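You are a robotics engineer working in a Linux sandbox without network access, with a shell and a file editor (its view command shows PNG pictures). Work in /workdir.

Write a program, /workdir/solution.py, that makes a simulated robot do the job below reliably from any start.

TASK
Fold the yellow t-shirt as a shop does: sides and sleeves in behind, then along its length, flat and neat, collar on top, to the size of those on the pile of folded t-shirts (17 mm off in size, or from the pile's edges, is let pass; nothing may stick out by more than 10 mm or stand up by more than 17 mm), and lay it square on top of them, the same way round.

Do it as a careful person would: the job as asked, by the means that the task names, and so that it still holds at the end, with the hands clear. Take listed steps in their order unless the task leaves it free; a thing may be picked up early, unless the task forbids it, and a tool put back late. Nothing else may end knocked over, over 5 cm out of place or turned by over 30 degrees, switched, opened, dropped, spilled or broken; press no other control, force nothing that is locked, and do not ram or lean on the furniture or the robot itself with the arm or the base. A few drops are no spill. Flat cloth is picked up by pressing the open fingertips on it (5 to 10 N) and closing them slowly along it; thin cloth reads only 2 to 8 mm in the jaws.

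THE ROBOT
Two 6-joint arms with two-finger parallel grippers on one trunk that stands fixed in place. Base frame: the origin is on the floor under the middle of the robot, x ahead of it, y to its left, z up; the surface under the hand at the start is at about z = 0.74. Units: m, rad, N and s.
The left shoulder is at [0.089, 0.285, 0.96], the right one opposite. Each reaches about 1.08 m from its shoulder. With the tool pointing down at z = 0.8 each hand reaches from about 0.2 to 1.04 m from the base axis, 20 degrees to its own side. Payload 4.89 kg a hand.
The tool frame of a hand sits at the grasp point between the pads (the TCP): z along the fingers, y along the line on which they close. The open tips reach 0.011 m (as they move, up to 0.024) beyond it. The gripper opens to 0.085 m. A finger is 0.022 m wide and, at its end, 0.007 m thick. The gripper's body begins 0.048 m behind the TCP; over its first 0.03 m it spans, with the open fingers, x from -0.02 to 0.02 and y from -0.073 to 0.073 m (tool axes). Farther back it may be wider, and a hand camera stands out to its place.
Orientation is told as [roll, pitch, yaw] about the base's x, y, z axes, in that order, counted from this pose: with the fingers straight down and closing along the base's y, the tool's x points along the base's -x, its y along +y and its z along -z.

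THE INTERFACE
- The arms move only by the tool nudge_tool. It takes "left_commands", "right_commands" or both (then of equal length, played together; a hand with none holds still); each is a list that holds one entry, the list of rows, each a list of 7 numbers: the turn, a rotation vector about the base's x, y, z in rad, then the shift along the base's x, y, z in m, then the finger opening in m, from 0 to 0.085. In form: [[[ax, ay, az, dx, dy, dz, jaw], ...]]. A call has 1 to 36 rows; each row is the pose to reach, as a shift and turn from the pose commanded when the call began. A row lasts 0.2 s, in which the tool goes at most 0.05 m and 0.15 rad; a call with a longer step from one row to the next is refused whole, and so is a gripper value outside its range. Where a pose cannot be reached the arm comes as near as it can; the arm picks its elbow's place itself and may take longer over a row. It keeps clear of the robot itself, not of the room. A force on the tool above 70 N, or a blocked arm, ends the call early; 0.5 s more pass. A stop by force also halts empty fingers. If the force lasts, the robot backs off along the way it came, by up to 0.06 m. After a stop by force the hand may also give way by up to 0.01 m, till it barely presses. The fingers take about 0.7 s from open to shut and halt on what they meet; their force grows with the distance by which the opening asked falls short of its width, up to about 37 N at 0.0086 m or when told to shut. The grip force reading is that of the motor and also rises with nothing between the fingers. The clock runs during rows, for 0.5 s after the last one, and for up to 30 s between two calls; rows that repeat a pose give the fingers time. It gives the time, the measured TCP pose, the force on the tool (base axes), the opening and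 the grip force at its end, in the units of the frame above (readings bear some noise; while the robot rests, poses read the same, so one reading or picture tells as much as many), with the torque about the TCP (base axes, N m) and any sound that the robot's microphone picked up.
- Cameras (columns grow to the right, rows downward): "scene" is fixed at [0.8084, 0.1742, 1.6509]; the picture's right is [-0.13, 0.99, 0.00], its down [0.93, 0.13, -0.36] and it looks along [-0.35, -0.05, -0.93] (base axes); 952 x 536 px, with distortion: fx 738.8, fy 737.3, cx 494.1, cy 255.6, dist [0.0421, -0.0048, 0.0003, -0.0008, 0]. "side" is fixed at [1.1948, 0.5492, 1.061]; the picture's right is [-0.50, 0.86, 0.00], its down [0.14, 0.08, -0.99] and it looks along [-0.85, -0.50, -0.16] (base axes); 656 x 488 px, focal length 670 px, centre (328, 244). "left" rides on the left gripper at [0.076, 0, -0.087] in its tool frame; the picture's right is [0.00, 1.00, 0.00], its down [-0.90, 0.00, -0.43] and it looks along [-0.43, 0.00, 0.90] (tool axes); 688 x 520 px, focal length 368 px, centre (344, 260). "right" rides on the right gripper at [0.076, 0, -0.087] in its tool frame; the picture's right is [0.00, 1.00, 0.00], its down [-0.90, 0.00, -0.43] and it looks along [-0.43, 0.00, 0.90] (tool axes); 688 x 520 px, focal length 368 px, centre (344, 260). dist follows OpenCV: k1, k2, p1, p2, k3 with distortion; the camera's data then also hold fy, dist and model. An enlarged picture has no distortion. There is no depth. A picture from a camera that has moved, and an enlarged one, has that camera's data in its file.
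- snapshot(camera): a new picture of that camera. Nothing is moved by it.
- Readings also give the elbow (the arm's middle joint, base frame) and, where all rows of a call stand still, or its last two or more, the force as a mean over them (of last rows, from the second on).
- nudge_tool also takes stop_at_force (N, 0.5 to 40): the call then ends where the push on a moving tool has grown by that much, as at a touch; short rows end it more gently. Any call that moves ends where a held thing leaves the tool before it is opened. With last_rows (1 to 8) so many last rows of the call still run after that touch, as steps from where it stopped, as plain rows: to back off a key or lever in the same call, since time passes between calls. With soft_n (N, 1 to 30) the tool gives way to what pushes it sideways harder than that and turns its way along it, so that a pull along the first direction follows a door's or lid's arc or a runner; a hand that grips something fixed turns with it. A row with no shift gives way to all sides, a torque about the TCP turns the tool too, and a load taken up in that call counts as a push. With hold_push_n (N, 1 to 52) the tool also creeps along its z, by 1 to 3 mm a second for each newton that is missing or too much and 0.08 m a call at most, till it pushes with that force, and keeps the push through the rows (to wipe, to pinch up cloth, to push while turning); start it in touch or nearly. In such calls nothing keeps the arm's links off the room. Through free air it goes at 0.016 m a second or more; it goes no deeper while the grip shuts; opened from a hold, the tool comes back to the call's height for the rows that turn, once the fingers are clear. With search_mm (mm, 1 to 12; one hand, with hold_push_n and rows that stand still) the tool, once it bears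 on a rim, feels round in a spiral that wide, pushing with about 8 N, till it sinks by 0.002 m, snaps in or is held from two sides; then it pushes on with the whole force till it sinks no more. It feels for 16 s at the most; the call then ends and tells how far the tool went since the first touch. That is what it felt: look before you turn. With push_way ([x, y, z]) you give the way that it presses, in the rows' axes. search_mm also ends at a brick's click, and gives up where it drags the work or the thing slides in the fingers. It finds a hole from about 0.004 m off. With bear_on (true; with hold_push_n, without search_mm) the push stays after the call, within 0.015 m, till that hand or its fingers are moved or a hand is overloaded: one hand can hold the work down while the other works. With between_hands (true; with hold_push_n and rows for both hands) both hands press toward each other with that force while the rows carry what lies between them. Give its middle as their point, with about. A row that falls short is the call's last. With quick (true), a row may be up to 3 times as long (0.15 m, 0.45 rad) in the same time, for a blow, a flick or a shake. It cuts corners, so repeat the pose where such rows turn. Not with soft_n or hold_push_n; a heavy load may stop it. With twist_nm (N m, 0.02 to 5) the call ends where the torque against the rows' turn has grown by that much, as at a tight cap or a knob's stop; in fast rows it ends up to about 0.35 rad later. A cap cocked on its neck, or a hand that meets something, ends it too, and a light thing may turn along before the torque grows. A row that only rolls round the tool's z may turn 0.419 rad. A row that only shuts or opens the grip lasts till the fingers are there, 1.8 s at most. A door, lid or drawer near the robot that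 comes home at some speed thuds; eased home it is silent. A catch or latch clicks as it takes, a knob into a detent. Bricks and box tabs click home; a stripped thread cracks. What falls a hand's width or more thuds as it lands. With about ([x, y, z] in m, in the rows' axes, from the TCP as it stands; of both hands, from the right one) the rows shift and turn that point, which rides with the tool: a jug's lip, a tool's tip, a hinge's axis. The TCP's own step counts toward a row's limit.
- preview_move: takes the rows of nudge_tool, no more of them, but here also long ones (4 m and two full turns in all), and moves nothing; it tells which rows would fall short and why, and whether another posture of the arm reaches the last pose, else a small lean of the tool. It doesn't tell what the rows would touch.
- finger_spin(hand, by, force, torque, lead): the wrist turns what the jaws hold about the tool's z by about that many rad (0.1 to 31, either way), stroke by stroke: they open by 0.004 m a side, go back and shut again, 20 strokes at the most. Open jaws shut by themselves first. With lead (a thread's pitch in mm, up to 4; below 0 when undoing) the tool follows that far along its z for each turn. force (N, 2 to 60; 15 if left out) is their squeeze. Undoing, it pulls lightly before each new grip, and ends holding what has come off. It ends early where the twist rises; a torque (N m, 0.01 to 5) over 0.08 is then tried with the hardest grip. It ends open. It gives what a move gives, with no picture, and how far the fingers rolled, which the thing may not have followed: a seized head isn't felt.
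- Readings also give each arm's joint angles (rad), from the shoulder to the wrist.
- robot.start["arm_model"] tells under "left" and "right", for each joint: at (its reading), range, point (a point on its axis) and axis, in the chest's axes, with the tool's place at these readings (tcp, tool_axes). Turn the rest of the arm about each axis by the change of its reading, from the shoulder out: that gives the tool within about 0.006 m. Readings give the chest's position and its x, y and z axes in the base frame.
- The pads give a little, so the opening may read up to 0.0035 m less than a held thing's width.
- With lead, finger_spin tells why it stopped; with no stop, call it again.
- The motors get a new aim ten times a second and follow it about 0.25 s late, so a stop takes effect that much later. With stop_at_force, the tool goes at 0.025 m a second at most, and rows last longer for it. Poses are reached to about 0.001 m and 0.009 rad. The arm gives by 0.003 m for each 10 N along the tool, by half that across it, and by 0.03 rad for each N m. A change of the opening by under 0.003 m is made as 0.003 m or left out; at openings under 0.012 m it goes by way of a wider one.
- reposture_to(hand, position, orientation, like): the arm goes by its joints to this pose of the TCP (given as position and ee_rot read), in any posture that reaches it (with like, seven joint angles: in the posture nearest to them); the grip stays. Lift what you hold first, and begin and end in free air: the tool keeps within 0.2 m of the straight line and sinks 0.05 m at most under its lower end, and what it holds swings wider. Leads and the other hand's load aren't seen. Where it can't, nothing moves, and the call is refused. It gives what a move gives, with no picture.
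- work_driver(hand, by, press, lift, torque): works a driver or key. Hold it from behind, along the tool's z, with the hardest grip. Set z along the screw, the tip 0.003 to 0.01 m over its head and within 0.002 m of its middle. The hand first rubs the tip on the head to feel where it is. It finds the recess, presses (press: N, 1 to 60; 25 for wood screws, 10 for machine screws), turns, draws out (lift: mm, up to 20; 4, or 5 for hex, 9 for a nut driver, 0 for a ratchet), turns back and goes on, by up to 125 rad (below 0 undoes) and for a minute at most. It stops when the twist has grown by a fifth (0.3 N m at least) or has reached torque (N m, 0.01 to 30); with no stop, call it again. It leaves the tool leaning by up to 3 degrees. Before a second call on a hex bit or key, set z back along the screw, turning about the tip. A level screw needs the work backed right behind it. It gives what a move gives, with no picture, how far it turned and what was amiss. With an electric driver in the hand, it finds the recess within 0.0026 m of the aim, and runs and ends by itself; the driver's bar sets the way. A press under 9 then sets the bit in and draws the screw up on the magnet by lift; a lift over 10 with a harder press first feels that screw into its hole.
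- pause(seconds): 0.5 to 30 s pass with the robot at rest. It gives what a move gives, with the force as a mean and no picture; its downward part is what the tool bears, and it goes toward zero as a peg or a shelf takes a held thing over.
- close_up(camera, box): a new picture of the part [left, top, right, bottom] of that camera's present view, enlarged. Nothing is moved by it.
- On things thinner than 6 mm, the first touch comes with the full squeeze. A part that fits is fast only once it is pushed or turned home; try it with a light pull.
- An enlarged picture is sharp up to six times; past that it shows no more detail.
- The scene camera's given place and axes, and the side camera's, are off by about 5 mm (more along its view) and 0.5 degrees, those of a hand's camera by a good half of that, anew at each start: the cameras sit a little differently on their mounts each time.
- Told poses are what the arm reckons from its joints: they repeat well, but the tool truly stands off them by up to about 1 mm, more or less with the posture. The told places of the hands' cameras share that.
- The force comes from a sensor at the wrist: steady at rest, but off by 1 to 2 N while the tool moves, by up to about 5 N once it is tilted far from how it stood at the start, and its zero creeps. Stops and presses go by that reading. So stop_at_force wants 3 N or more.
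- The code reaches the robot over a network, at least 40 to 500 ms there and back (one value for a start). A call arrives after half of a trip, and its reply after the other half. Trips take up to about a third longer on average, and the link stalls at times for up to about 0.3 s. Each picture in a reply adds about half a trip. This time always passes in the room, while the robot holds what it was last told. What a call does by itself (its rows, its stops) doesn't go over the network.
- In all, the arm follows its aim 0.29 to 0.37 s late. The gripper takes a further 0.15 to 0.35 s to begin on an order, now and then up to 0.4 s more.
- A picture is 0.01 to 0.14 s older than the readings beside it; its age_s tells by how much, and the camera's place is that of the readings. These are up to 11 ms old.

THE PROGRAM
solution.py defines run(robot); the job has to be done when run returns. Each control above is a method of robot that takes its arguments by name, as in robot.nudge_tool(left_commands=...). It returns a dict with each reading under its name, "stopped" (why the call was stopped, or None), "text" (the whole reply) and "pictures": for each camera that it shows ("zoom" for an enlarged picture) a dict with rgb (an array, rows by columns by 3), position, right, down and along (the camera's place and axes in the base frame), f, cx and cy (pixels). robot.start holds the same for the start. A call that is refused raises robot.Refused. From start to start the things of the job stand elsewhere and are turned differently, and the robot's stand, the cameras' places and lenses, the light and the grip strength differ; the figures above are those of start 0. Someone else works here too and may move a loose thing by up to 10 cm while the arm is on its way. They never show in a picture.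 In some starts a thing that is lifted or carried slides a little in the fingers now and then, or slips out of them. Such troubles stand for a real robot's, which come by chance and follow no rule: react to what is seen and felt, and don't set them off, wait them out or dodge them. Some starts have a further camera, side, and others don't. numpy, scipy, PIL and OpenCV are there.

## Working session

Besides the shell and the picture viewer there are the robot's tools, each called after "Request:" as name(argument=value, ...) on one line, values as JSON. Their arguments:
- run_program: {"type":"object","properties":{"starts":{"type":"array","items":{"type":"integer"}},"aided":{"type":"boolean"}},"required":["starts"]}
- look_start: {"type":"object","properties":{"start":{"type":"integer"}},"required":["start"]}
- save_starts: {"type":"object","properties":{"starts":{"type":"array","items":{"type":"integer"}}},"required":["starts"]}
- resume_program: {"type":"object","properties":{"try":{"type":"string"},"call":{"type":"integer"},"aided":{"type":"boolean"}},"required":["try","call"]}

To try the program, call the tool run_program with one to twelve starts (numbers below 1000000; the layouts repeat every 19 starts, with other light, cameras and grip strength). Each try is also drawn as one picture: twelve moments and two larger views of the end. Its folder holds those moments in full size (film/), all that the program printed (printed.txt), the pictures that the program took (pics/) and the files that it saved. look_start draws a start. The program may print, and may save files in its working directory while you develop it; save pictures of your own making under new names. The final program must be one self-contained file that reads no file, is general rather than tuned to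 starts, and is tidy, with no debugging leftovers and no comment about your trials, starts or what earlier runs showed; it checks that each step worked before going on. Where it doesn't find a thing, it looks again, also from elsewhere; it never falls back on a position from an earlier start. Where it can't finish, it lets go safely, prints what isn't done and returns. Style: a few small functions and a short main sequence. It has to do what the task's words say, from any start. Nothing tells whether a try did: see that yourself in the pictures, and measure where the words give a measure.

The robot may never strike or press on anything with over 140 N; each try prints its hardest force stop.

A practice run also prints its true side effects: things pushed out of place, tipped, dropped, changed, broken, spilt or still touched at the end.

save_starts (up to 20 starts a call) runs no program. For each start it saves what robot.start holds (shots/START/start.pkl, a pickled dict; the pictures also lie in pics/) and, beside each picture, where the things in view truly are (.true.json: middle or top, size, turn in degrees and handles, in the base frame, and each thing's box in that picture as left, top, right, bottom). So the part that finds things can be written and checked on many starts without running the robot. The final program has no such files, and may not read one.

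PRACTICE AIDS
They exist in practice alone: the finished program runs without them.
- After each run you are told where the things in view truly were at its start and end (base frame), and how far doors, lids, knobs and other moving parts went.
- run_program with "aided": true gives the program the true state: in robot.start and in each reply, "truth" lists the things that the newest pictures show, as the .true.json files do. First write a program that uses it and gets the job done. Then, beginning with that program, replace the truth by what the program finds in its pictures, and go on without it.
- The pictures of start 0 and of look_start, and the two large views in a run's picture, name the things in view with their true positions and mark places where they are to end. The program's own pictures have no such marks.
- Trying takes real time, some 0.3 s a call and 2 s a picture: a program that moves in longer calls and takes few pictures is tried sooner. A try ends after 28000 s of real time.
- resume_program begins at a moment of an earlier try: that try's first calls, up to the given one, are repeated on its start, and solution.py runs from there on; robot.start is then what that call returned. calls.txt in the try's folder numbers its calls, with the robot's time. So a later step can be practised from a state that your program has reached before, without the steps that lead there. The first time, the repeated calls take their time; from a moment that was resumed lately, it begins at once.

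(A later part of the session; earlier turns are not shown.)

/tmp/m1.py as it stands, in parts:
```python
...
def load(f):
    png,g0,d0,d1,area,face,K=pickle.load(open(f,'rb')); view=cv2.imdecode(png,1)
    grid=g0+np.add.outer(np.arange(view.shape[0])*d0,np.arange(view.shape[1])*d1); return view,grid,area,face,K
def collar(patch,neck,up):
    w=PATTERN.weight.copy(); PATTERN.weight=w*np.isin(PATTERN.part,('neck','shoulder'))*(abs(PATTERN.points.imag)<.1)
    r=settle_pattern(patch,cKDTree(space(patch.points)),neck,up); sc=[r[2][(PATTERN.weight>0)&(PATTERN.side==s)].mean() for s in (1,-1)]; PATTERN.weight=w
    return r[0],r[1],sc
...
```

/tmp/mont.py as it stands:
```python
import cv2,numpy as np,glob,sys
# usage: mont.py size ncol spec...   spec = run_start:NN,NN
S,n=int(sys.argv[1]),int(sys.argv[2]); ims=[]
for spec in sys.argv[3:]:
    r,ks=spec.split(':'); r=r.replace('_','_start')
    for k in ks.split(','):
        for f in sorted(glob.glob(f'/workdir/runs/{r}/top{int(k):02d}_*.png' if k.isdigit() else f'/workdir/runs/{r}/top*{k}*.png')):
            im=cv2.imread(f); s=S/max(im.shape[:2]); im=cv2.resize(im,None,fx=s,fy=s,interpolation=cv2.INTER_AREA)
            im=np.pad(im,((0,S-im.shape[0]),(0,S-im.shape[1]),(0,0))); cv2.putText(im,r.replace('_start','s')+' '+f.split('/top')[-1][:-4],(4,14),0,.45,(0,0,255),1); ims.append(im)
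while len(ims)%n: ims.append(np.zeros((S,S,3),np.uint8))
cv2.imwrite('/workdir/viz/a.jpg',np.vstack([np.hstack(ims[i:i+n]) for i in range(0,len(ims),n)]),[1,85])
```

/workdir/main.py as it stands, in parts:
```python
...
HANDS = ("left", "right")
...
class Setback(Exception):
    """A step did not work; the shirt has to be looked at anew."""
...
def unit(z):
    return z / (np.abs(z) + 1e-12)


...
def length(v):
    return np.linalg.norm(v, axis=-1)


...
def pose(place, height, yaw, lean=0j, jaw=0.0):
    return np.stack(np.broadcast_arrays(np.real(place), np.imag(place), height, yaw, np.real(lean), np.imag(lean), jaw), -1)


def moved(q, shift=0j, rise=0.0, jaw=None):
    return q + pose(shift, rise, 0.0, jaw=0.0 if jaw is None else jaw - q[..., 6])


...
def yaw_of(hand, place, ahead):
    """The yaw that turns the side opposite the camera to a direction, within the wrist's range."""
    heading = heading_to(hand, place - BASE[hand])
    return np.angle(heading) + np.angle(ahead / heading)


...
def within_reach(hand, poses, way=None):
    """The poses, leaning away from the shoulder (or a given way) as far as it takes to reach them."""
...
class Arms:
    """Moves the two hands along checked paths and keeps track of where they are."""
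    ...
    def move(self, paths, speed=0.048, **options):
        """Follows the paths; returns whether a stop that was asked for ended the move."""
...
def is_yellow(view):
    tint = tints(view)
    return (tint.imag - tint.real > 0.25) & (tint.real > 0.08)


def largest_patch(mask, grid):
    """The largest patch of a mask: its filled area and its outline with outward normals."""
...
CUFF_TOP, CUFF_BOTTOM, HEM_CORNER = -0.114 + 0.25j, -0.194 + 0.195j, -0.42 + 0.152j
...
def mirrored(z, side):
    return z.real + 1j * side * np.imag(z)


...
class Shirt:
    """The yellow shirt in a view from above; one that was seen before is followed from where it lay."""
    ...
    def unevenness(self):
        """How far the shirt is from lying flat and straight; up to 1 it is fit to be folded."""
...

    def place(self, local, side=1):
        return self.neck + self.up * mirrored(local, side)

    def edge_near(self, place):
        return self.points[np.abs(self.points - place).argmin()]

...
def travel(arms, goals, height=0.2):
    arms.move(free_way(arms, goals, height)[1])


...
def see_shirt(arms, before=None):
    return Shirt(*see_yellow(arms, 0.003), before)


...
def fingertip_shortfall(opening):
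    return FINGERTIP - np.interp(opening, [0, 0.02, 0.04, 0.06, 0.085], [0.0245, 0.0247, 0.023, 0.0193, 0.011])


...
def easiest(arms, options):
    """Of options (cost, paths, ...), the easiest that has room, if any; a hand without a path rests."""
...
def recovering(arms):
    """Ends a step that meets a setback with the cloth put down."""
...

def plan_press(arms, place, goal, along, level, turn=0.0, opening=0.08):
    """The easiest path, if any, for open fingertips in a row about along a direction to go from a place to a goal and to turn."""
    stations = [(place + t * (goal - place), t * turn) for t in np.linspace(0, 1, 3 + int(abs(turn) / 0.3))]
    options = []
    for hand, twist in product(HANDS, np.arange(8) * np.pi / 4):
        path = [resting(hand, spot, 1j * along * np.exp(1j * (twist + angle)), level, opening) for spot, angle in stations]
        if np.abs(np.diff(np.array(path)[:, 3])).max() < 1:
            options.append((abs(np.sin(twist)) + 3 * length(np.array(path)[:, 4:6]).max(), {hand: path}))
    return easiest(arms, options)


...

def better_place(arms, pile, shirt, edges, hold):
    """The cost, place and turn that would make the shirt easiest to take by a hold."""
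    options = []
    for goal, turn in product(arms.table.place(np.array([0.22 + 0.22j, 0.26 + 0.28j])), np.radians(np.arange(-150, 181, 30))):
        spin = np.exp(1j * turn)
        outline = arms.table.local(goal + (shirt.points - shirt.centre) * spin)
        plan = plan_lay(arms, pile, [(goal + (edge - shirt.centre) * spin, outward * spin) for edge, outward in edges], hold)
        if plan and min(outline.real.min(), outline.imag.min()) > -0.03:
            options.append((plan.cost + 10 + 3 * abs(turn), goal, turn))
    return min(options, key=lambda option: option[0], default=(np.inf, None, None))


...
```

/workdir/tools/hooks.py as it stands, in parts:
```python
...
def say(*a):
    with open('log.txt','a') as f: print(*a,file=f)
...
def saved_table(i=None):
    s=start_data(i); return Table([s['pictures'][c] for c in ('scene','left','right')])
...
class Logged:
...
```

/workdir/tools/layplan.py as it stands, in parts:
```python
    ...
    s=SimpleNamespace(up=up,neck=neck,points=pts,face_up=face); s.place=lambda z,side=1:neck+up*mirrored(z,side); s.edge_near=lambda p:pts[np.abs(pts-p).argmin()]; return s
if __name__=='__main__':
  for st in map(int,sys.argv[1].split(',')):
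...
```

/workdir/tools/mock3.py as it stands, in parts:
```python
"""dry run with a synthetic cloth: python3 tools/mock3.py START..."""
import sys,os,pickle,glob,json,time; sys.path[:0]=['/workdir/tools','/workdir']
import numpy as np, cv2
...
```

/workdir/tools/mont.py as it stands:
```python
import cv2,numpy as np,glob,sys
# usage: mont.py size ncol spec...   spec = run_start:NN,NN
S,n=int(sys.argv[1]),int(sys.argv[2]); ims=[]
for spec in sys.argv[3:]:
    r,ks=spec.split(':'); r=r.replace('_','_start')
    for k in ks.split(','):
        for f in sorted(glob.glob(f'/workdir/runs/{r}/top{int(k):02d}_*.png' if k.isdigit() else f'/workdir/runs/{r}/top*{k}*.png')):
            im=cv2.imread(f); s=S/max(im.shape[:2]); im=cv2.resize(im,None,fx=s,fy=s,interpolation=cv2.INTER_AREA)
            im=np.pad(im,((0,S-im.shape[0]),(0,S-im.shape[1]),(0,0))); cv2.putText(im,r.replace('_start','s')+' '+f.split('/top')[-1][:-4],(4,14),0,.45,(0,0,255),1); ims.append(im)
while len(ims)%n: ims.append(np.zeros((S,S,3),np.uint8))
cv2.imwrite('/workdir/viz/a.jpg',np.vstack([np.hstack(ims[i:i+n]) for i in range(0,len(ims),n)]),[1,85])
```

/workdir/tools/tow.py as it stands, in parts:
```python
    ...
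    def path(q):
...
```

View /workdir/viz/a.jpg

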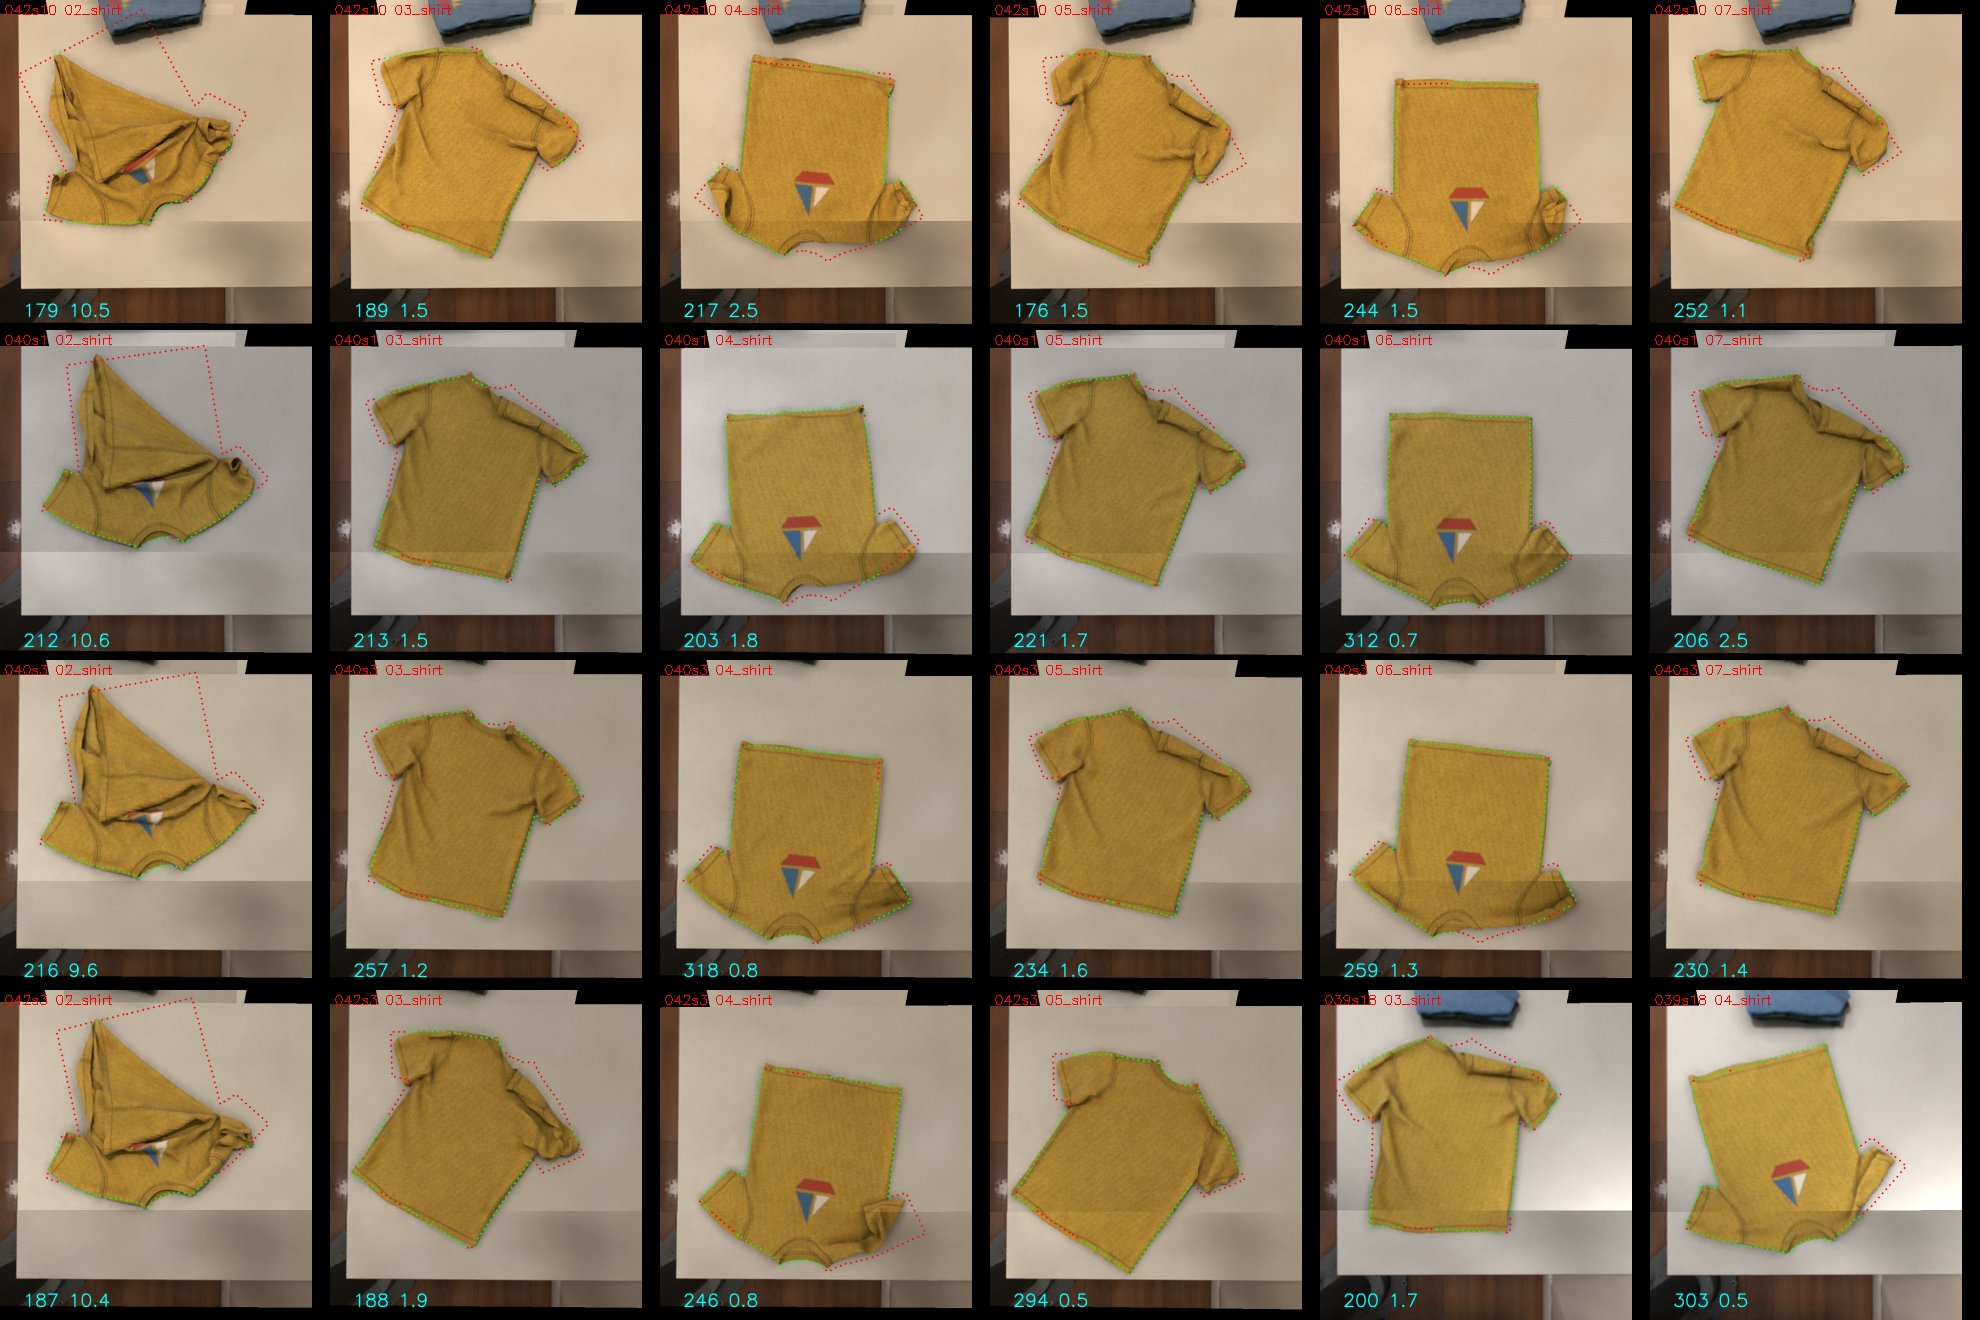

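```bash
cd /workdir && cat > /tmp/flap.py <<'E'
import sys,glob,pickle,os; sys.path[:0]=['/workdir/tools','/workdir']
from main import *
FL='036_10_05 039_18_03 040_1_03 040_1_05 040_1_07 040_1_09 040_1_11 040_1_13 040_1_15 040_3_05 040_3_07 040_3_09 042_10_03 042_10_05 042_10_07 042_3_03'.split()
if os.path.exists('/tmp/shirts.pkl'): SH=pickle.load(open('/tmp/shirts.pkl','rb'))
else:
    SH={}
    for f in sorted(glob.glob('/tmp/ds/03[69]*.pkl')+glob.glob('/tmp/ds/04*.pkl')):
        enc,g0,dr,dc,area,face,K=pickle.load(open(f,'rb'))
        if area<.128: continue
        view=cv2.imdecode(enc,1); grid=g0+np.add.outer(np.arange(view.shape[0])*dr,np.arange(view.shape[1])*dc)
        p=largest_patch(is_yellow(view),grid); SH[f[8:-4].replace('start','')]=Shirt(view,grid,p)
    pickle.dump(SH,open('/tmp/shirts.pkl','wb'))
if __name__=='__main__':
  rows=[]
  for n,s in SH.items():
    if s.face_up: continue
    z=(s.points-s.neck)/s.up
    tips=[z.real[np.abs(z.imag-sd*.06)<.03].max() for sd in (1,-1)]
    sh=[np.mean([z.real[np.abs(z.imag-sd*x)<.003].max() for x in (.05,.07,.09,.11)]) for sd in (1,-1)]
    rows.append((min(tips),n,n in FL,np.round(1000*np.array(tips)),np.round(1000*np.array(sh)),round(s.collar.match,2),round(np.angle(s.collar.up/s.up),2),round(s.unevenness(),1),round(s.patch.area,4)))
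  for r in sorted(rows)[:30]: print(*r[1:])
E
python3 /tmp/flap.py; grep -n "SHIRT\|snapshot" runs/042_start10/log.txt | cut -c1-90 | head -14
```

```text
040_1_15 True [-10. -50.] [-20. -56.] 0.46 -0.32 2.9 0.1338
040_1_07 True [ -4. -46.] [-20. -52.] 0.46 -0.34 2.5 0.1305
040_1_13 True [ -4. -42.] [-16. -47.] 0.43 -0.3 2.5 0.134
040_1_09 True [ -0. -38.] [-15. -44.] 0.43 -0.31 2.3 0.1336
040_1_11 True [  0. -37.] [-15. -44.] 0.41 -0.3 2.3 0.1347
042_3_03 True [ -1. -36.] [-14. -46.] 0.58 -0.26 1.9 0.1305
039_18_03 True [ -1. -35.] [-16. -43.] 0.56 -0.28 1.7 0.1319
040_1_05 True [  0. -34.] [-16. -43.] 0.53 -0.25 1.7 0.1342
040_3_05 True [ -0. -34.] [-15. -44.] 0.63 -0.25 1.6 0.1358
042_10_03 True [ -4. -34.] [-16. -40.] 0.59 -0.22 1.5 0.1328
036_10_05 True [  5. -33.] [-15. -43.] 0.6 -0.25 1.7 0.1375
040_1_03 True [  2. -33.] [-18. -44.] 0.64 -0.26 1.5 0.1327
042_10_05 True [ -2. -32.] [-15. -41.] 0.58 -0.2 1.5 0.1308
040_3_07 True [  1. -32.] [-15. -44.] 0.58 -0.2 1.3 0.1356
042_10_07 True [  1. -28.] [-16. -37.] 0.6 -0.13 1.1 0.1371
040_3_09 True [  2. -27.] [-13. -37.] 0.62 -0.16 1.1 0.139
040_15_03 False [ -5. -14.] [-16. -27.] 0.61 -0.08 0.8 0.1351
036_0_03 False [ -0. -11.] [-14. -19.] 0.71 -0.09 0.7 0.1352
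039_7_04 False [-4. -9.] [-19. -18.] 0.68 -0.05 0.6 0.1371
036_1_03 False [-3. -9.] [-20. -20.] 0.69 -0.07 0.6 0.1365
040_3_03 False [-3. -9.] [-18. -18.] 0.63 -0.08 0.7 0.1361
036_14_05 False [-6. -8.] [-18. -16.] 0.5 -0.09 0.9 0.137
036_14_03 False [-8. -8.] [-17. -18.] 0.59 0.01 0.8 0.1351
039_5_03 False [-7. -8.] [-18. -16.] 0.55 -0.04 0.8 0.1398
036_16_10 False [-3. -8.] [-15. -18.] 0.56 -0.05 1.2 0.1388
040_12_03 False [-5. -8.] [-18. -14.] 0.49 -0.1 0.9 0.1384
036_4_03 False [-3. -7.] [-16. -17.] 0.63 -0.02 1.0 0.1332
036_10_07 False [ 7. -6.] [-13. -19.] 0.92 -0.04 0.8 0.1319
042_7_05 False [-6. -4.] [-20. -16.] 0.89 0.02 0.5 0.1416
042_12_03 False [-4. -5.] [-15. -13.] 0.51 -0.08 0.9 0.139
3:[2] snapshot {'camera': 'right'} survey<find_pile<see_pile
6:[4] snapshot {'camera': 'left'} look_down_on<see_pile
9:[6] snapshot {'camera': 'left'} look_down_on<see_pile
14:[8] snapshot {'camera': 'right'} survey<see_yellow<see_shirt
17:[10] snapshot {'camera': 'right'} survey<see_yellow<see_shirt
20:[12] snapshot {'camera': 'left'} look_down_on<see_yellow<see_shirt
22:   SHIRT area 0.035 up False score 97 uneven 18.94 collar 0.57 at (0.35+0.16j) dir 57
34:[22] snapshot {'camera': 'right'} survey<see_yellow<see_shirt
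37:[24] snapshot {'camera': 'right'} survey<see_yellow<see_shirt
39:   SHIRT area 0.093 up True score 179 uneven 10.52 collar 0.61 at (0.29+0.23j) dir 152
51:[34] snapshot {'camera': 'right'} survey<see_yellow<see_shirt
54:[36] snapshot {'camera': 'right'} survey<see_yellow<see_shirt
56:   SHIRT area 0.133 up False score 190 uneven 1.47 collar 0.59 at (0.3+0.25j) dir 22
68:[46] snapshot {'camera': 'right'} survey<see_yellow<see_shirt
```

```bash
cd /workdir && cp main.py tools/main_v42.py && python3 - <<'E'
s=open('main.py').read()
s=s.replace('''    def place(self, local, side=1):
        return self.neck + self.up * mirrored(local, side)
''','''    def dent(self, side):
        """How far the collar's tip on one side falls short of its place, as it does where the shoulder is turned over."""
        outline = (self.points - self.neck) / self.up
        return -np.where(np.abs(outline.imag - 0.06 * side) < 0.03, outline.real, -1).max()

    def place(self, local, side=1):
        return self.neck + self.up * mirrored(local, side)
''')
s=s.replace('''def better_place(arms''','''def turn_shoulder_out(arms, shirt, side, level=0.005):
    """Flips a shoulder that lies turned over back out, with the open fingertips as a shovel."""
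    edge, outward = shirt.edge_near(shirt.place(-0.04 + 0.075j, side)), shirt.up * np.exp(0.3j * side)
    places, heights = edge + outward * np.array([-0.065, -0.02, 0.03]), level + np.array([0.0, 0.0, 0.025])
    plan = easiest(arms, [(2 * abs(lean - 0.5) + cost, {hand: path}) for hand, lean in product(HANDS, (0.5, 0.25, 0.75))
                          for cost, path in [shovel_path(hand, places, heights, outward, lean, 0.05)]])
    if not plan:
        raise Setback("a shoulder is out of reach")
    (hand, path), = plan[1].items()
    travel(arms, {hand: moved(path[0], rise=0.11)})
    arms.move({hand: path + [moved(path[-1], rise=0.09)]}, [0.03, 0.015, 0.015, 0.03])


def better_place(arms''')
s=s.replace('''def plan_press(arms''','''def shovel_path(hand, places, heights, way, lean, opening):
    """A cost and the poses in which both open fingertips point a given way, at heights over places."""
    heights = heights + 0.011 * np.sin(lean) - fingertip_shortfall(opening) * np.cos(lean)
    path = list(pose(places, heights, np.unwrap(yaw_of(hand, places, -way)), lean * way, opening))
    return 20 * length(within_reach(hand, path) - path).max(), path


def plan_press(arms''')
open('main.py','w').write(s)
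E
cat > solution.py <<'E'
import sys; sys.path.insert(0,'/workdir/tools')
from hooks import *
def run(robot):
    arms=Arms(Logged(robot),saved_table())
    shirt=see_shirt(arms)
    for level in (0.005,0.003,0.001):
        side=max((1,-1),key=shirt.dent); say('   DENT',side,shirt.dent(side))
        if shirt.dent(side)<.02: break
        with recovering(arms): turn_shoulder_out(arms,shirt,side,level)
        shirt=see_shirt(arms)
E
```

```text
(no output)
```

Request:
resume_program(try="042_start10", call=36, aided=true)

```text
start 10: the program ran to its end; ended at 124 s after 10 calls; force stops 0; side effects: none; picture: runs/043_start10/film.png
truly, at the start (base frame, m): yellow t-shirt middle [0.639, 0.127, 0.766], its own corners (two of the hem, then the upper outer ends) [[0.65, 0.111, 0.741], [0.654, 0.178, 0.741], [0.656, 0.22, 0.745], [0.653, 0.029, 0.741]], the middle of its top edge [0.703, 0.222, 0.741], 24% lying open
truly, at the end (base frame, m): yellow t-shirt middle [0.678, 0.033, 0.745], its own corners (two of the hem, then the upper outer ends) [[0.533, -0.184, 0.746], [0.423, 0.104, 0.742], [0.668, 0.276, 0.753], [0.837, -0.129, 0.749]], the middle of its top edge [0.843, 0.098, 0.742], 91% lying open
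```

```bash
cd /workdir; grep -v "   K \|snapshot" runs/043_start10/log.txt | cut -c1-170; python3 tools/mont.py 600 3 043_10:shirt
```

```text
begin Sat Dec 26 13:08:09 2026
[1 t=97.2 w=344] travel<survey<see_yellow | l [0.4062, 0.6561, 1.0844] F[-1.0, -0.8, -0.3] j0.0851 | r [0.6339, -0.0402, 1.1639] F[-1.7, 1.3, 0.7] j0.0851 
[3 t=99.5 w=347] travel<survey<see_yellow | l [0.4063, 0.6561, 1.0843] F[-0.6, -0.3, -0.2] j0.0851 | r [0.626, -0.0487, 1.1643] F[1.3, -0.7, 0.1] j0.0851 
   SHIRT area 0.133 up False score 190 uneven 1.48 collar 0.58 at (0.3+0.25j) dir 22
   DENT -1 0.033360328488517395
[5 t=108.0 w=353] travel<turn_shoulder_out | l [0.7771, 0.0284, 0.8792] F[0.5, -1.0, -0.4] j0.0511 | r [0.4279, -0.6209, 1.0851] F[-0.5, -0.1, 0.7] j0.0851 
[6 t=112.6 w=362] turn_shoulder_out | l [0.8711, 0.0366, 0.8828] F[1.0, 0.0, -1.0] j0.0504 
[7 t=120.7 w=367] travel<survey<see_yellow | l [0.4066, 0.6563, 1.0836] F[0.0, -1.0, -0.5] j0.0851 | r [0.6346, -0.0399, 1.1637] F[-1.7, 1.3, -0.1] j0.0851 
[9 t=123.1 w=370] travel<survey<see_yellow | l [0.4068, 0.6562, 1.0836] F[-0.1, -0.3, -0.2] j0.0851 | r [0.6265, -0.0482, 1.1649] F[1.1, -0.7, 0.1] j0.0851 
   SHIRT area 0.136 up False score 243 uneven 0.90 collar 0.51 at (0.3+0.25j) dir 24
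   DENT -1 0.004382598036203483
```

View /workdir/viz/a.jpg

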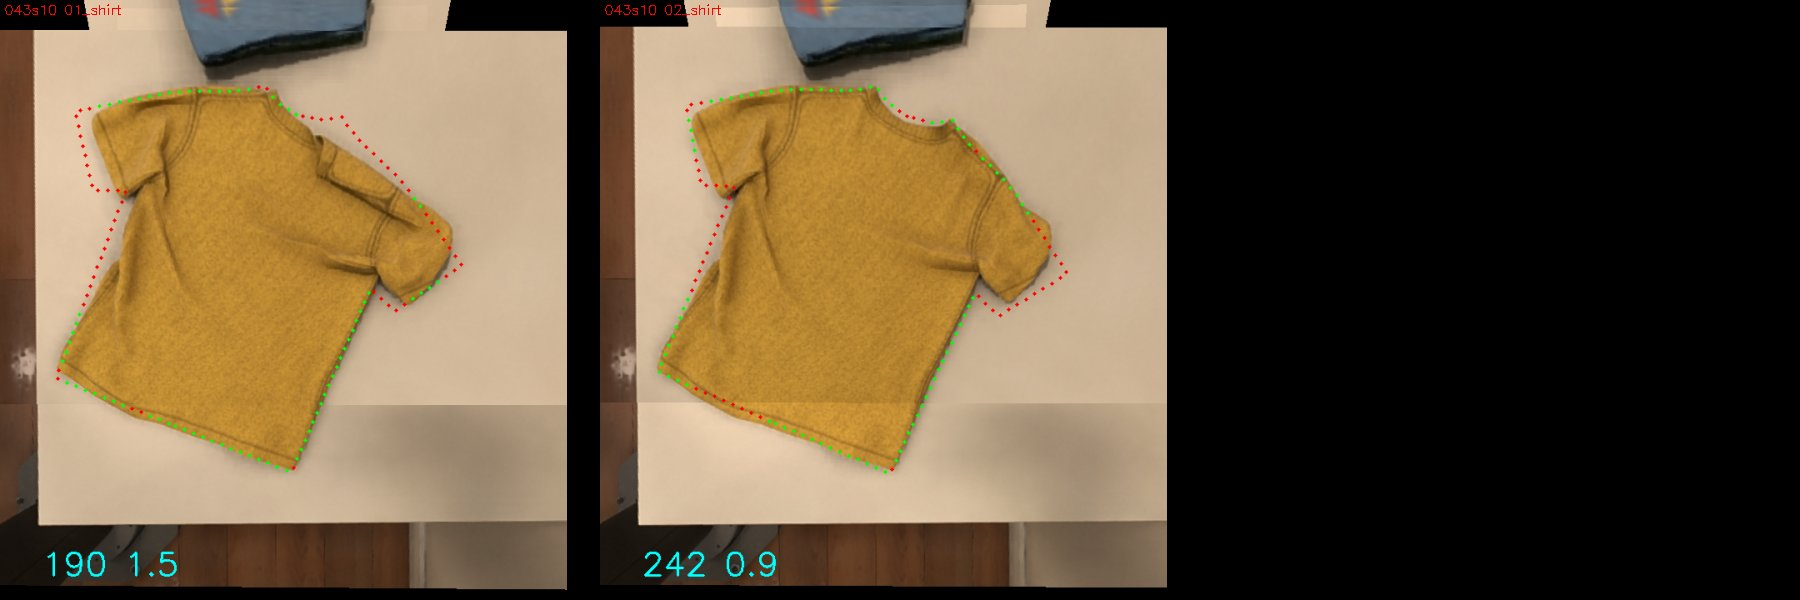

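```bash
cd /workdir; ls runs/042_start7 runs/042_start8 | grep top | tr '\n' ' '; python3 tools/mont.py 390 5 042_7:5,6,7,8,9,10 042_8:3,4,5,6,strip,bundle,onpile,relief
```

```text
top01_shirt.png top02_shirt.png top03_shirt.png top04_shirt.png top05_shirt.png top06_shirt.png top07_shirt.png top08_shirt.png top09_strip.png top10_bundle.png top01_shirt.png top02_shirt.png top03_shirt.png top04_shirt.png top05_shirt.png top06_shirt.png top07_strip.png top08_bundle.png top09_lined.png top10_lined.png top11_vlanded.png top12_onpile.png top13_relief.png top14_onpile.png top15_relief.png top16_onpile.png top17_relief.png top18_onpile.png top19_relief.png top20_vend.png 
```

View /workdir/viz/a.jpg

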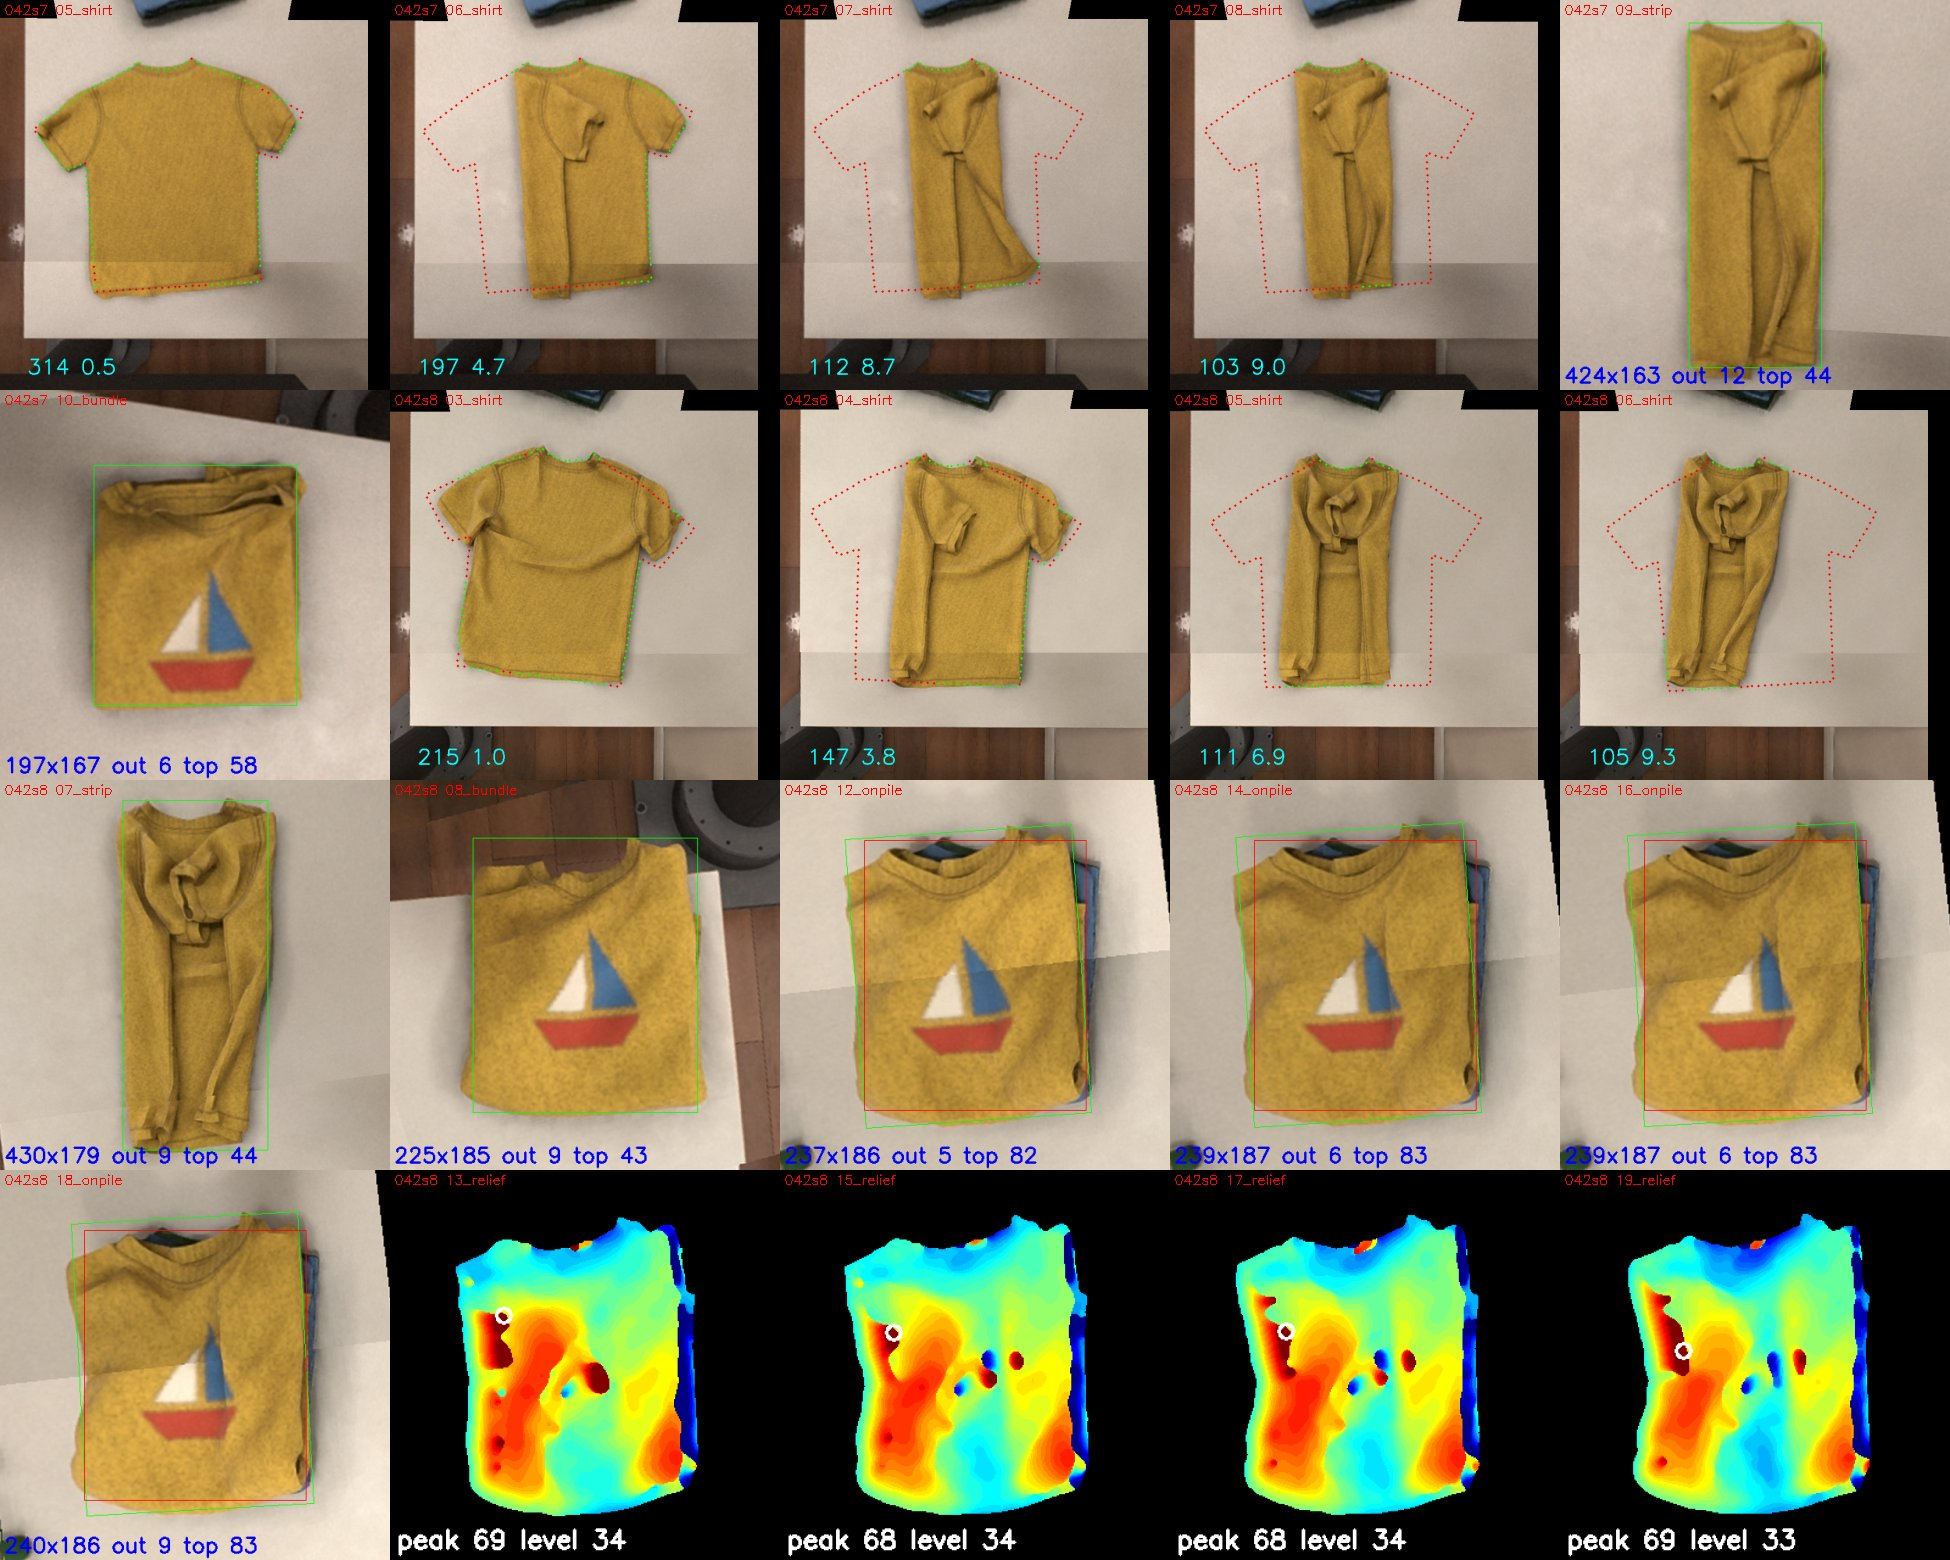

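```bash
cd /workdir && cat > /tmp/creases.py <<'E'
import sys,glob,pickle,os; sys.path[:0]=['/workdir/tools','/workdir']
from main import *
runs={}
for f in sorted(glob.glob('/tmp/ds/*.pkl')): runs.setdefault(f[8:-7],[]).append(f)
def load(f,before=None):
    enc,g0,dr,dc,area,face,K=pickle.load(open(f,'rb'))
    view=cv2.imdecode(enc,1); grid=g0+np.add.outer(np.arange(view.shape[0])*dr,np.arange(view.shape[1])*dc)
    return Shirt(view,grid,largest_patch(is_yellow(view),grid),before)
for r,fs in runs.items():
    A=[pickle.load(open(f,'rb'))[4:6] for f in fs]
    ks=[k for k in range(len(A)-1) if A[k][0]>.128 and not A[k][1] and A[k+1][0]<.122 and not A[k+1][1]]
    if not ks: continue
    k=ks[-1]; s=load(fs[k]); hem=sum(s.hem_corners.values())/2
    up=unit(s.collar.place-hem); c0=s.collar.place
    cuffs=[(s.edge_near(s.place(0.45 * CUFF_TOP + 0.55 * CUFF_BOTTOM, sd))-c0)/up for sd in (1,-1)]
    print(r,'cuffs',np.round(1000*np.array(cuffs)))
    for f in fs[k+1:]:
        s=load(f,s); z=(s.points-c0)/up
        if s.face_up: break
        w=lambda sd:[int(1000*np.max(np.r_[0,sd*z.imag[np.abs(z.real+d)<.004]])) for d in (.05,.1,.16,.22,.3,.38)]
        print('     ',f[-6:-4],w(1),w(-1),'collar',np.round(1000*(s.collar.place-c0)/up))
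E
python3 /tmp/creases.py
```

```text
026_start10 cuffs [-158.+213.j -154.-219.j]
      06 [93, 95, 91, 89, 85, 78] [168, 215, 217, 158, 156, 155] collar (1-1j)
      07 [92, 95, 91, 89, 85, 78] [87, 88, 85, 86, 86, 85] collar -2j
026_start12 cuffs [-154.+216.j -151.-201.j]
      04 [81, 83, 86, 88, 82, 74] [180, 199, 197, 153, 152, 150] collar (-1-1j)
      05 [81, 83, 86, 88, 82, 74] [99, 98, 96, 95, 91, 81] collar (-1-0j)
026_start13 cuffs [-151.+216.j -157.-216.j]
      16 [91, 95, 94, 96, 92, 87] [168, 226, 215, 154, 152, 152] collar (-1+1j)
      17 [90, 94, 94, 95, 92, 87] [92, 89, 86, 87, 85, 84] collar (-1-2j)
026_start2 cuffs [-165.+192.j -151.-211.j]
      04 [99, 99, 99, 96, 93, 83] [187, 236, 209, 157, 153, 155] collar (-1-0j)
      05 [100, 100, 98, 96, 93, 83] [90, 88, 87, 90, 87, 86] collar (-2+1j)
026_start3 cuffs [-157.+217.j -155.-215.j]
      04 [87, 84, 86, 87, 84, 81] [163, 212, 213, 155, 152, 153] collar (-1+1j)
      05 [85, 84, 86, 87, 84, 81] [99, 93, 86, 89, 93, 100] collar (-2+0j)
026_start4 cuffs [-157.+214.j -130.-185.j]
      04 [82, 83, 87, 92, 94, 90] [188, 197, 172, 152, 148, 147] collar (-1+0j)
      05 [85, 83, 88, 93, 94, 90] [88, 84, 82, 79, 115, 143] collar (-1+2j)
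      06 [84, 83, 88, 93, 94, 90] [88, 84, 83, 80, 76, 82] collar (-0+1j)
027_start13 cuffs [-155.+219.j -156.-210.j]
      04 [95, 94, 96, 98, 95, 88] [176, 211, 207, 154, 146, 142] collar (-1+2j)
      05 [93, 94, 97, 100, 95, 89] [98, 91, 94, 100, 106, 117] collar (-1+0j)
      06 [93, 94, 97, 99, 95, 88] [99, 91, 94, 100, 103, 102] collar (-2+0j)
027_start21 cuffs [-157.+211.j -147.-214.j]
      06 [88, 93, 95, 98, 96, 93] [178, 209, 205, 156, 154, 147] collar (-2-1j)
      07 [88, 94, 96, 98, 96, 93] [85, 91, 95, 97, 93, 83] collar (-3-1j)
027_start2 cuffs [-153.+211.j -152.-218.j]
      06 [93, 99, 98, 97, 95, 88] [187, 246, 213, 160, 156, 151] collar (-1+0j)
      07 [89, 95, 97, 97, 95, 89] [102, 90, 88, 88, 88, 83] collar (-3-5j)
027_start3 cuffs [-166.+207.j -141.-224.j]
      06 [103, 96, 100, 101, 97, 89] [192, 244, 214, 160, 158, 145] collar -0j
      07 [104, 96, 101, 101, 97, 89] [85, 86, 86, 90, 91, 90] collar (-1-2j)
027_start6 cuffs [-161.+227.j -155.-217.j]
      07 [96, 95, 91, 89, 86, 83] [179, 198, 217, 158, 155, 150] collar (-1+3j)
      08 [97, 95, 92, 90, 86, 83] [178, 198, 216, 156, 155, 150] collar (-1+4j)
      09 [97, 95, 92, 90, 86, 83] [178, 198, 216, 157, 155, 150] collar (-1+3j)
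      10 [97, 95, 92, 89, 86, 83] [178, 198, 216, 157, 155, 150] collar (-1+4j)
      11 [97, 95, 92, 90, 86, 83] [178, 198, 216, 156, 155, 150] collar (-2+4j)
036_start0 cuffs [-152.+214.j -154.-215.j]
      06 [72, 76, 79, 81, 80, 70] [170, 216, 213, 157, 158, 153] collar (-2+1j)
      07 [71, 75, 79, 80, 79, 70] [170, 223, 221, 158, 159, 154] collar (-3-1j)
      08 [69, 74, 79, 80, 79, 70] [103, 97, 96, 99, 98, 92] collar (-3-4j)
036_start10 cuffs [-157.+203.j -157.-211.j]
      08 [90, 91, 91, 92, 91, 80] [156, 219, 210, 151, 150, 143] collar -0j
      09 [90, 92, 92, 92, 91, 81] [88, 87, 88, 89, 84, 78] collar (-1-2j)
036_start16 cuffs [-128.+197.j -139.-227.j]
      15 [86, 96, 103, 98, 86, 76] [186, 253, 216, 173, 171, 164] collar (-1+2j)
      16 [101, 112, 120, 104, 87, 76] [70, 74, 80, 83, 83, 77] collar (-5+25j)
036_start1 cuffs [-158.+206.j -148.-223.j]
      06 [85, 87, 91, 91, 87, 80] [167, 247, 217, 160, 159, 154] collar -1j
      07 [83, 87, 91, 92, 88, 81] [93, 89, 87, 88, 83, 80] collar -2j
036_start4 cuffs [-154.+202.j -149.-204.j]
      08 [93, 93, 95, 95, 91, 83] [172, 201, 200, 153, 155, 159] collar (-0+0j)
      09 [94, 95, 96, 95, 90, 83] [92, 79, 81, 82, 82, 78] collar (-1+2j)
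039_start18 cuffs [-147.+209.j -153.-193.j]
      06 [90, 93, 98, 111, 133, 150] [144, 181, 192, 157, 155, 156] collar (-1+1j)
      07 [90, 93, 98, 103, 97, 85] [143, 181, 192, 157, 155, 156] collar (-1+1j)
      08 [90, 93, 98, 103, 97, 85] [88, 106, 118, 132, 154, 156] collar (-0+2j)
      09 [89, 93, 98, 103, 98, 86] [89, 104, 110, 102, 87, 78] collar (-1+0j)
039_start5 cuffs [-147.+217.j -158.-209.j]
      06 [91, 90, 99, 110, 126, 154] [171, 200, 209, 146, 146, 138] collar (-2-0j)
      07 [91, 89, 99, 110, 126, 154] [170, 200, 209, 146, 146, 139] collar (-2-1j)
      08 [91, 89, 99, 110, 126, 154] [171, 200, 209, 146, 146, 138] collar (-2-0j)
      09 [91, 89, 99, 110, 126, 154] [171, 200, 209, 146, 146, 138] collar (-2-0j)
      10 [92, 90, 101, 111, 127, 154] [89, 89, 95, 99, 114, 130] collar (-3-0j)
      11 [92, 90, 100, 111, 127, 154] [89, 89, 96, 99, 114, 130] collar (-4-0j)
      12 [92, 90, 100, 111, 127, 154] [89, 89, 95, 99, 114, 130] collar (-3-0j)
      13 [92, 90, 100, 111, 127, 154] [90, 89, 95, 99, 114, 130] collar (-3-0j)
039_start6 cuffs [-161.+219.j -157.-221.j]
      05 [93, 92, 88, 86, 83, 79] [170, 250, 220, 162, 158, 151] collar (-1+0j)
      06 [93, 93, 89, 86, 83, 79] [98, 94, 90, 91, 96, 143] collar (-1+0j)
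      07 [94, 94, 89, 86, 83, 78] [97, 93, 90, 94, 95, 98] collar (-1-0j)
039_start7 cuffs [-150.+210.j -153.-216.j]
      07 [86, 88, 88, 88, 81, 72] [168, 225, 212, 155, 153, 148] collar -1j
      08 [87, 90, 92, 90, 82, 72] [90, 89, 95, 101, 109, 120] collar (-1-1j)
      09 [88, 90, 91, 90, 83, 72] [90, 89, 95, 102, 105, 100] collar (-1-1j)
039_start8 cuffs [-153.+216.j -159.-221.j]
      07 [85, 87, 91, 97, 99, 121] [157, 245, 222, 157, 155, 152] collar (-1-1j)
      08 [84, 87, 91, 97, 99, 121] [96, 91, 79, 84, 86, 120] collar (-5-4j)
      09 [83, 86, 91, 96, 96, 112] [96, 91, 81, 86, 91, 100] collar (-5-4j)
039_start9 cuffs [-151.+209.j -137.-187.j]
      15 [90, 92, 97, 100, 107, 116] [152, 177, 164, 159, 158, 154] collar (-1+1j)
      16 [90, 92, 97, 99, 101, 94] [153, 178, 164, 159, 158, 154] collar (-1+0j)
      17 [92, 95, 100, 102, 104, 97] [106, 95, 90, 92, 103, 130] collar (-2+1j)
      18 [92, 95, 99, 102, 103, 95] [107, 96, 91, 94, 100, 103] collar (-2+1j)
040_start12 cuffs [-151.+214.j -158.-217.j]
      06 [96, 90, 88, 87, 83, 79] [141, 216, 217, 161, 159, 156] collar (-0+0j)
      07 [95, 90, 88, 87, 84, 81] [92, 87, 91, 92, 86, 77] collar (-1-0j)
040_start15 cuffs [-154.+222.j -155.-212.j]
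      06 [77, 78, 80, 82, 86, 88] [165, 230, 211, 149, 149, 143] collar (-2-1j)
      07 [77, 78, 80, 82, 87, 88] [105, 108, 104, 103, 95, 87] collar (-2-2j)
040_start3 cuffs [-148.+213.j -144.-217.j]
      10 [92, 88, 91, 90, 85, 78] [173, 241, 207, 159, 158, 155] collar 1j
      11 [90, 88, 90, 90, 86, 78] [83, 82, 84, 87, 88, 83] collar (6+6j)
040_start6 cuffs [-154.+214.j -151.-212.j]
      05 [92, 80, 83, 83, 79, 77] [177, 221, 210, 157, 157, 155] collar (-0+0j)
      06 [92, 80, 83, 83, 79, 77] [107, 105, 102, 99, 92, 83] collar (-1-0j)
040_start8 cuffs [-156.+215.j -157.-221.j]
      09 [89, 85, 85, 86, 87, 85] [154, 241, 220, 160, 158, 157] collar -0j
      10 [91, 85, 85, 86, 87, 85] [80, 75, 78, 79, 82, 131] collar (1+1j)
042_start10 cuffs [-150.+223.j -146.-204.j]
      08 [87, 87, 85, 83, 81, 79] [177, 208, 197, 151, 150, 158] collar (-0-1j)
      09 [87, 86, 85, 83, 81, 80] [94, 94, 91, 92, 82, 75] collar (8+105j)
042_start12 cuffs [-144.+211.j -150.-217.j]
      04 [95, 93, 92, 90, 86, 76] [189, 241, 212, 156, 153, 153] collar -7j
      05 [96, 95, 94, 93, 87, 79] [103, 101, 96, 93, 92, 81] collar (-2-1j)
042_start1 cuffs [-152.+210.j -149.-216.j]
      04 [89, 91, 91, 90, 87, 80] [167, 235, 210, 156, 155, 157] collar (-1-0j)
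      05 [88, 90, 90, 90, 87, 81] [91, 90, 90, 91, 86, 82] collar (-3-2j)
042_start3 cuffs [-150.+210.j -149.-214.j]
      06 [97, 95, 92, 89, 85, 80] [169, 227, 208, 159, 156, 153] collar (-0-1j)
      07 [96, 95, 92, 89, 85, 80] [89, 91, 86, 88, 84, 79] collar (-1-0j)
042_start7 cuffs [-154.+221.j -159.-216.j]
      06 [75, 74, 74, 76, 78, 77] [164, 217, 216, 154, 149, 145] collar (-1+2j)
      07 [74, 74, 75, 76, 77, 77] [91, 89, 88, 88, 91, 138] collar (-1-1j)
      08 [74, 74, 74, 76, 78, 77] [92, 89, 89, 89, 83, 75] collar (-1-0j)
042_start8 cuffs [-142.+212.j -155.-206.j]
      04 [89, 86, 84, 84, 84, 82] [181, 223, 204, 153, 156, 159] collar (-11+2j)
      05 [93, 91, 88, 87, 85, 83] [99, 95, 96, 101, 108, 120] collar (-13+1j)
      06 [94, 92, 90, 91, 89, 89] [99, 94, 93, 88, 70, 61] collar (-13+0j)
```

```bash
cd /workdir && ls runs/042_start8/pics | tail -24 | grep png | tr '\n' ' '; grep "PILE \|RESULT" runs/042_start8/log.txt | cut -c1-120; python3 - <<'E'
import cv2,numpy as np,glob
fs=[f for f in sorted(glob.glob('runs/042_start8/pics/*.png')) if 'right' in f or 'left' in f][-2:]
print(fs); cv2.imwrite('viz/a.jpg',np.hstack([cv2.imread(f) for f in fs]))
E
```

```text
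136_right.png 138_right.png 146_zoom.png 152_right.png 154_right.png 161_right.png 163_right.png 170_right.png 172_right.png 179_right.png 181_right.png 182_zoom.png    PILE (0.978-0.524j) local (0.692+0.274j) yaw 166.7 size 0.221 0.179 h 0.032
   PILE (0.978-0.524j) local (0.692+0.274j) yaw 166.8 size 0.222 0.181 h 0.030
   RESULT off (-0.5+5.5j) turn 4.1 misfit 16 peak 69 at (46+58j) level 34
   RESULT off (0.4+5.2j) turn 3.7 misfit 16 peak 68 at (31+60j) level 34
   RESULT off (0.6+4.4j) turn 3.4 misfit 15 peak 68 at (31+59j) level 34
   RESULT off (1.4+2.5j) turn 3.2 misfit 15 peak 69 at (14+56j) level 33
['runs/042_start8/pics/179_right.png', 'runs/042_start8/pics/181_right.png']
```

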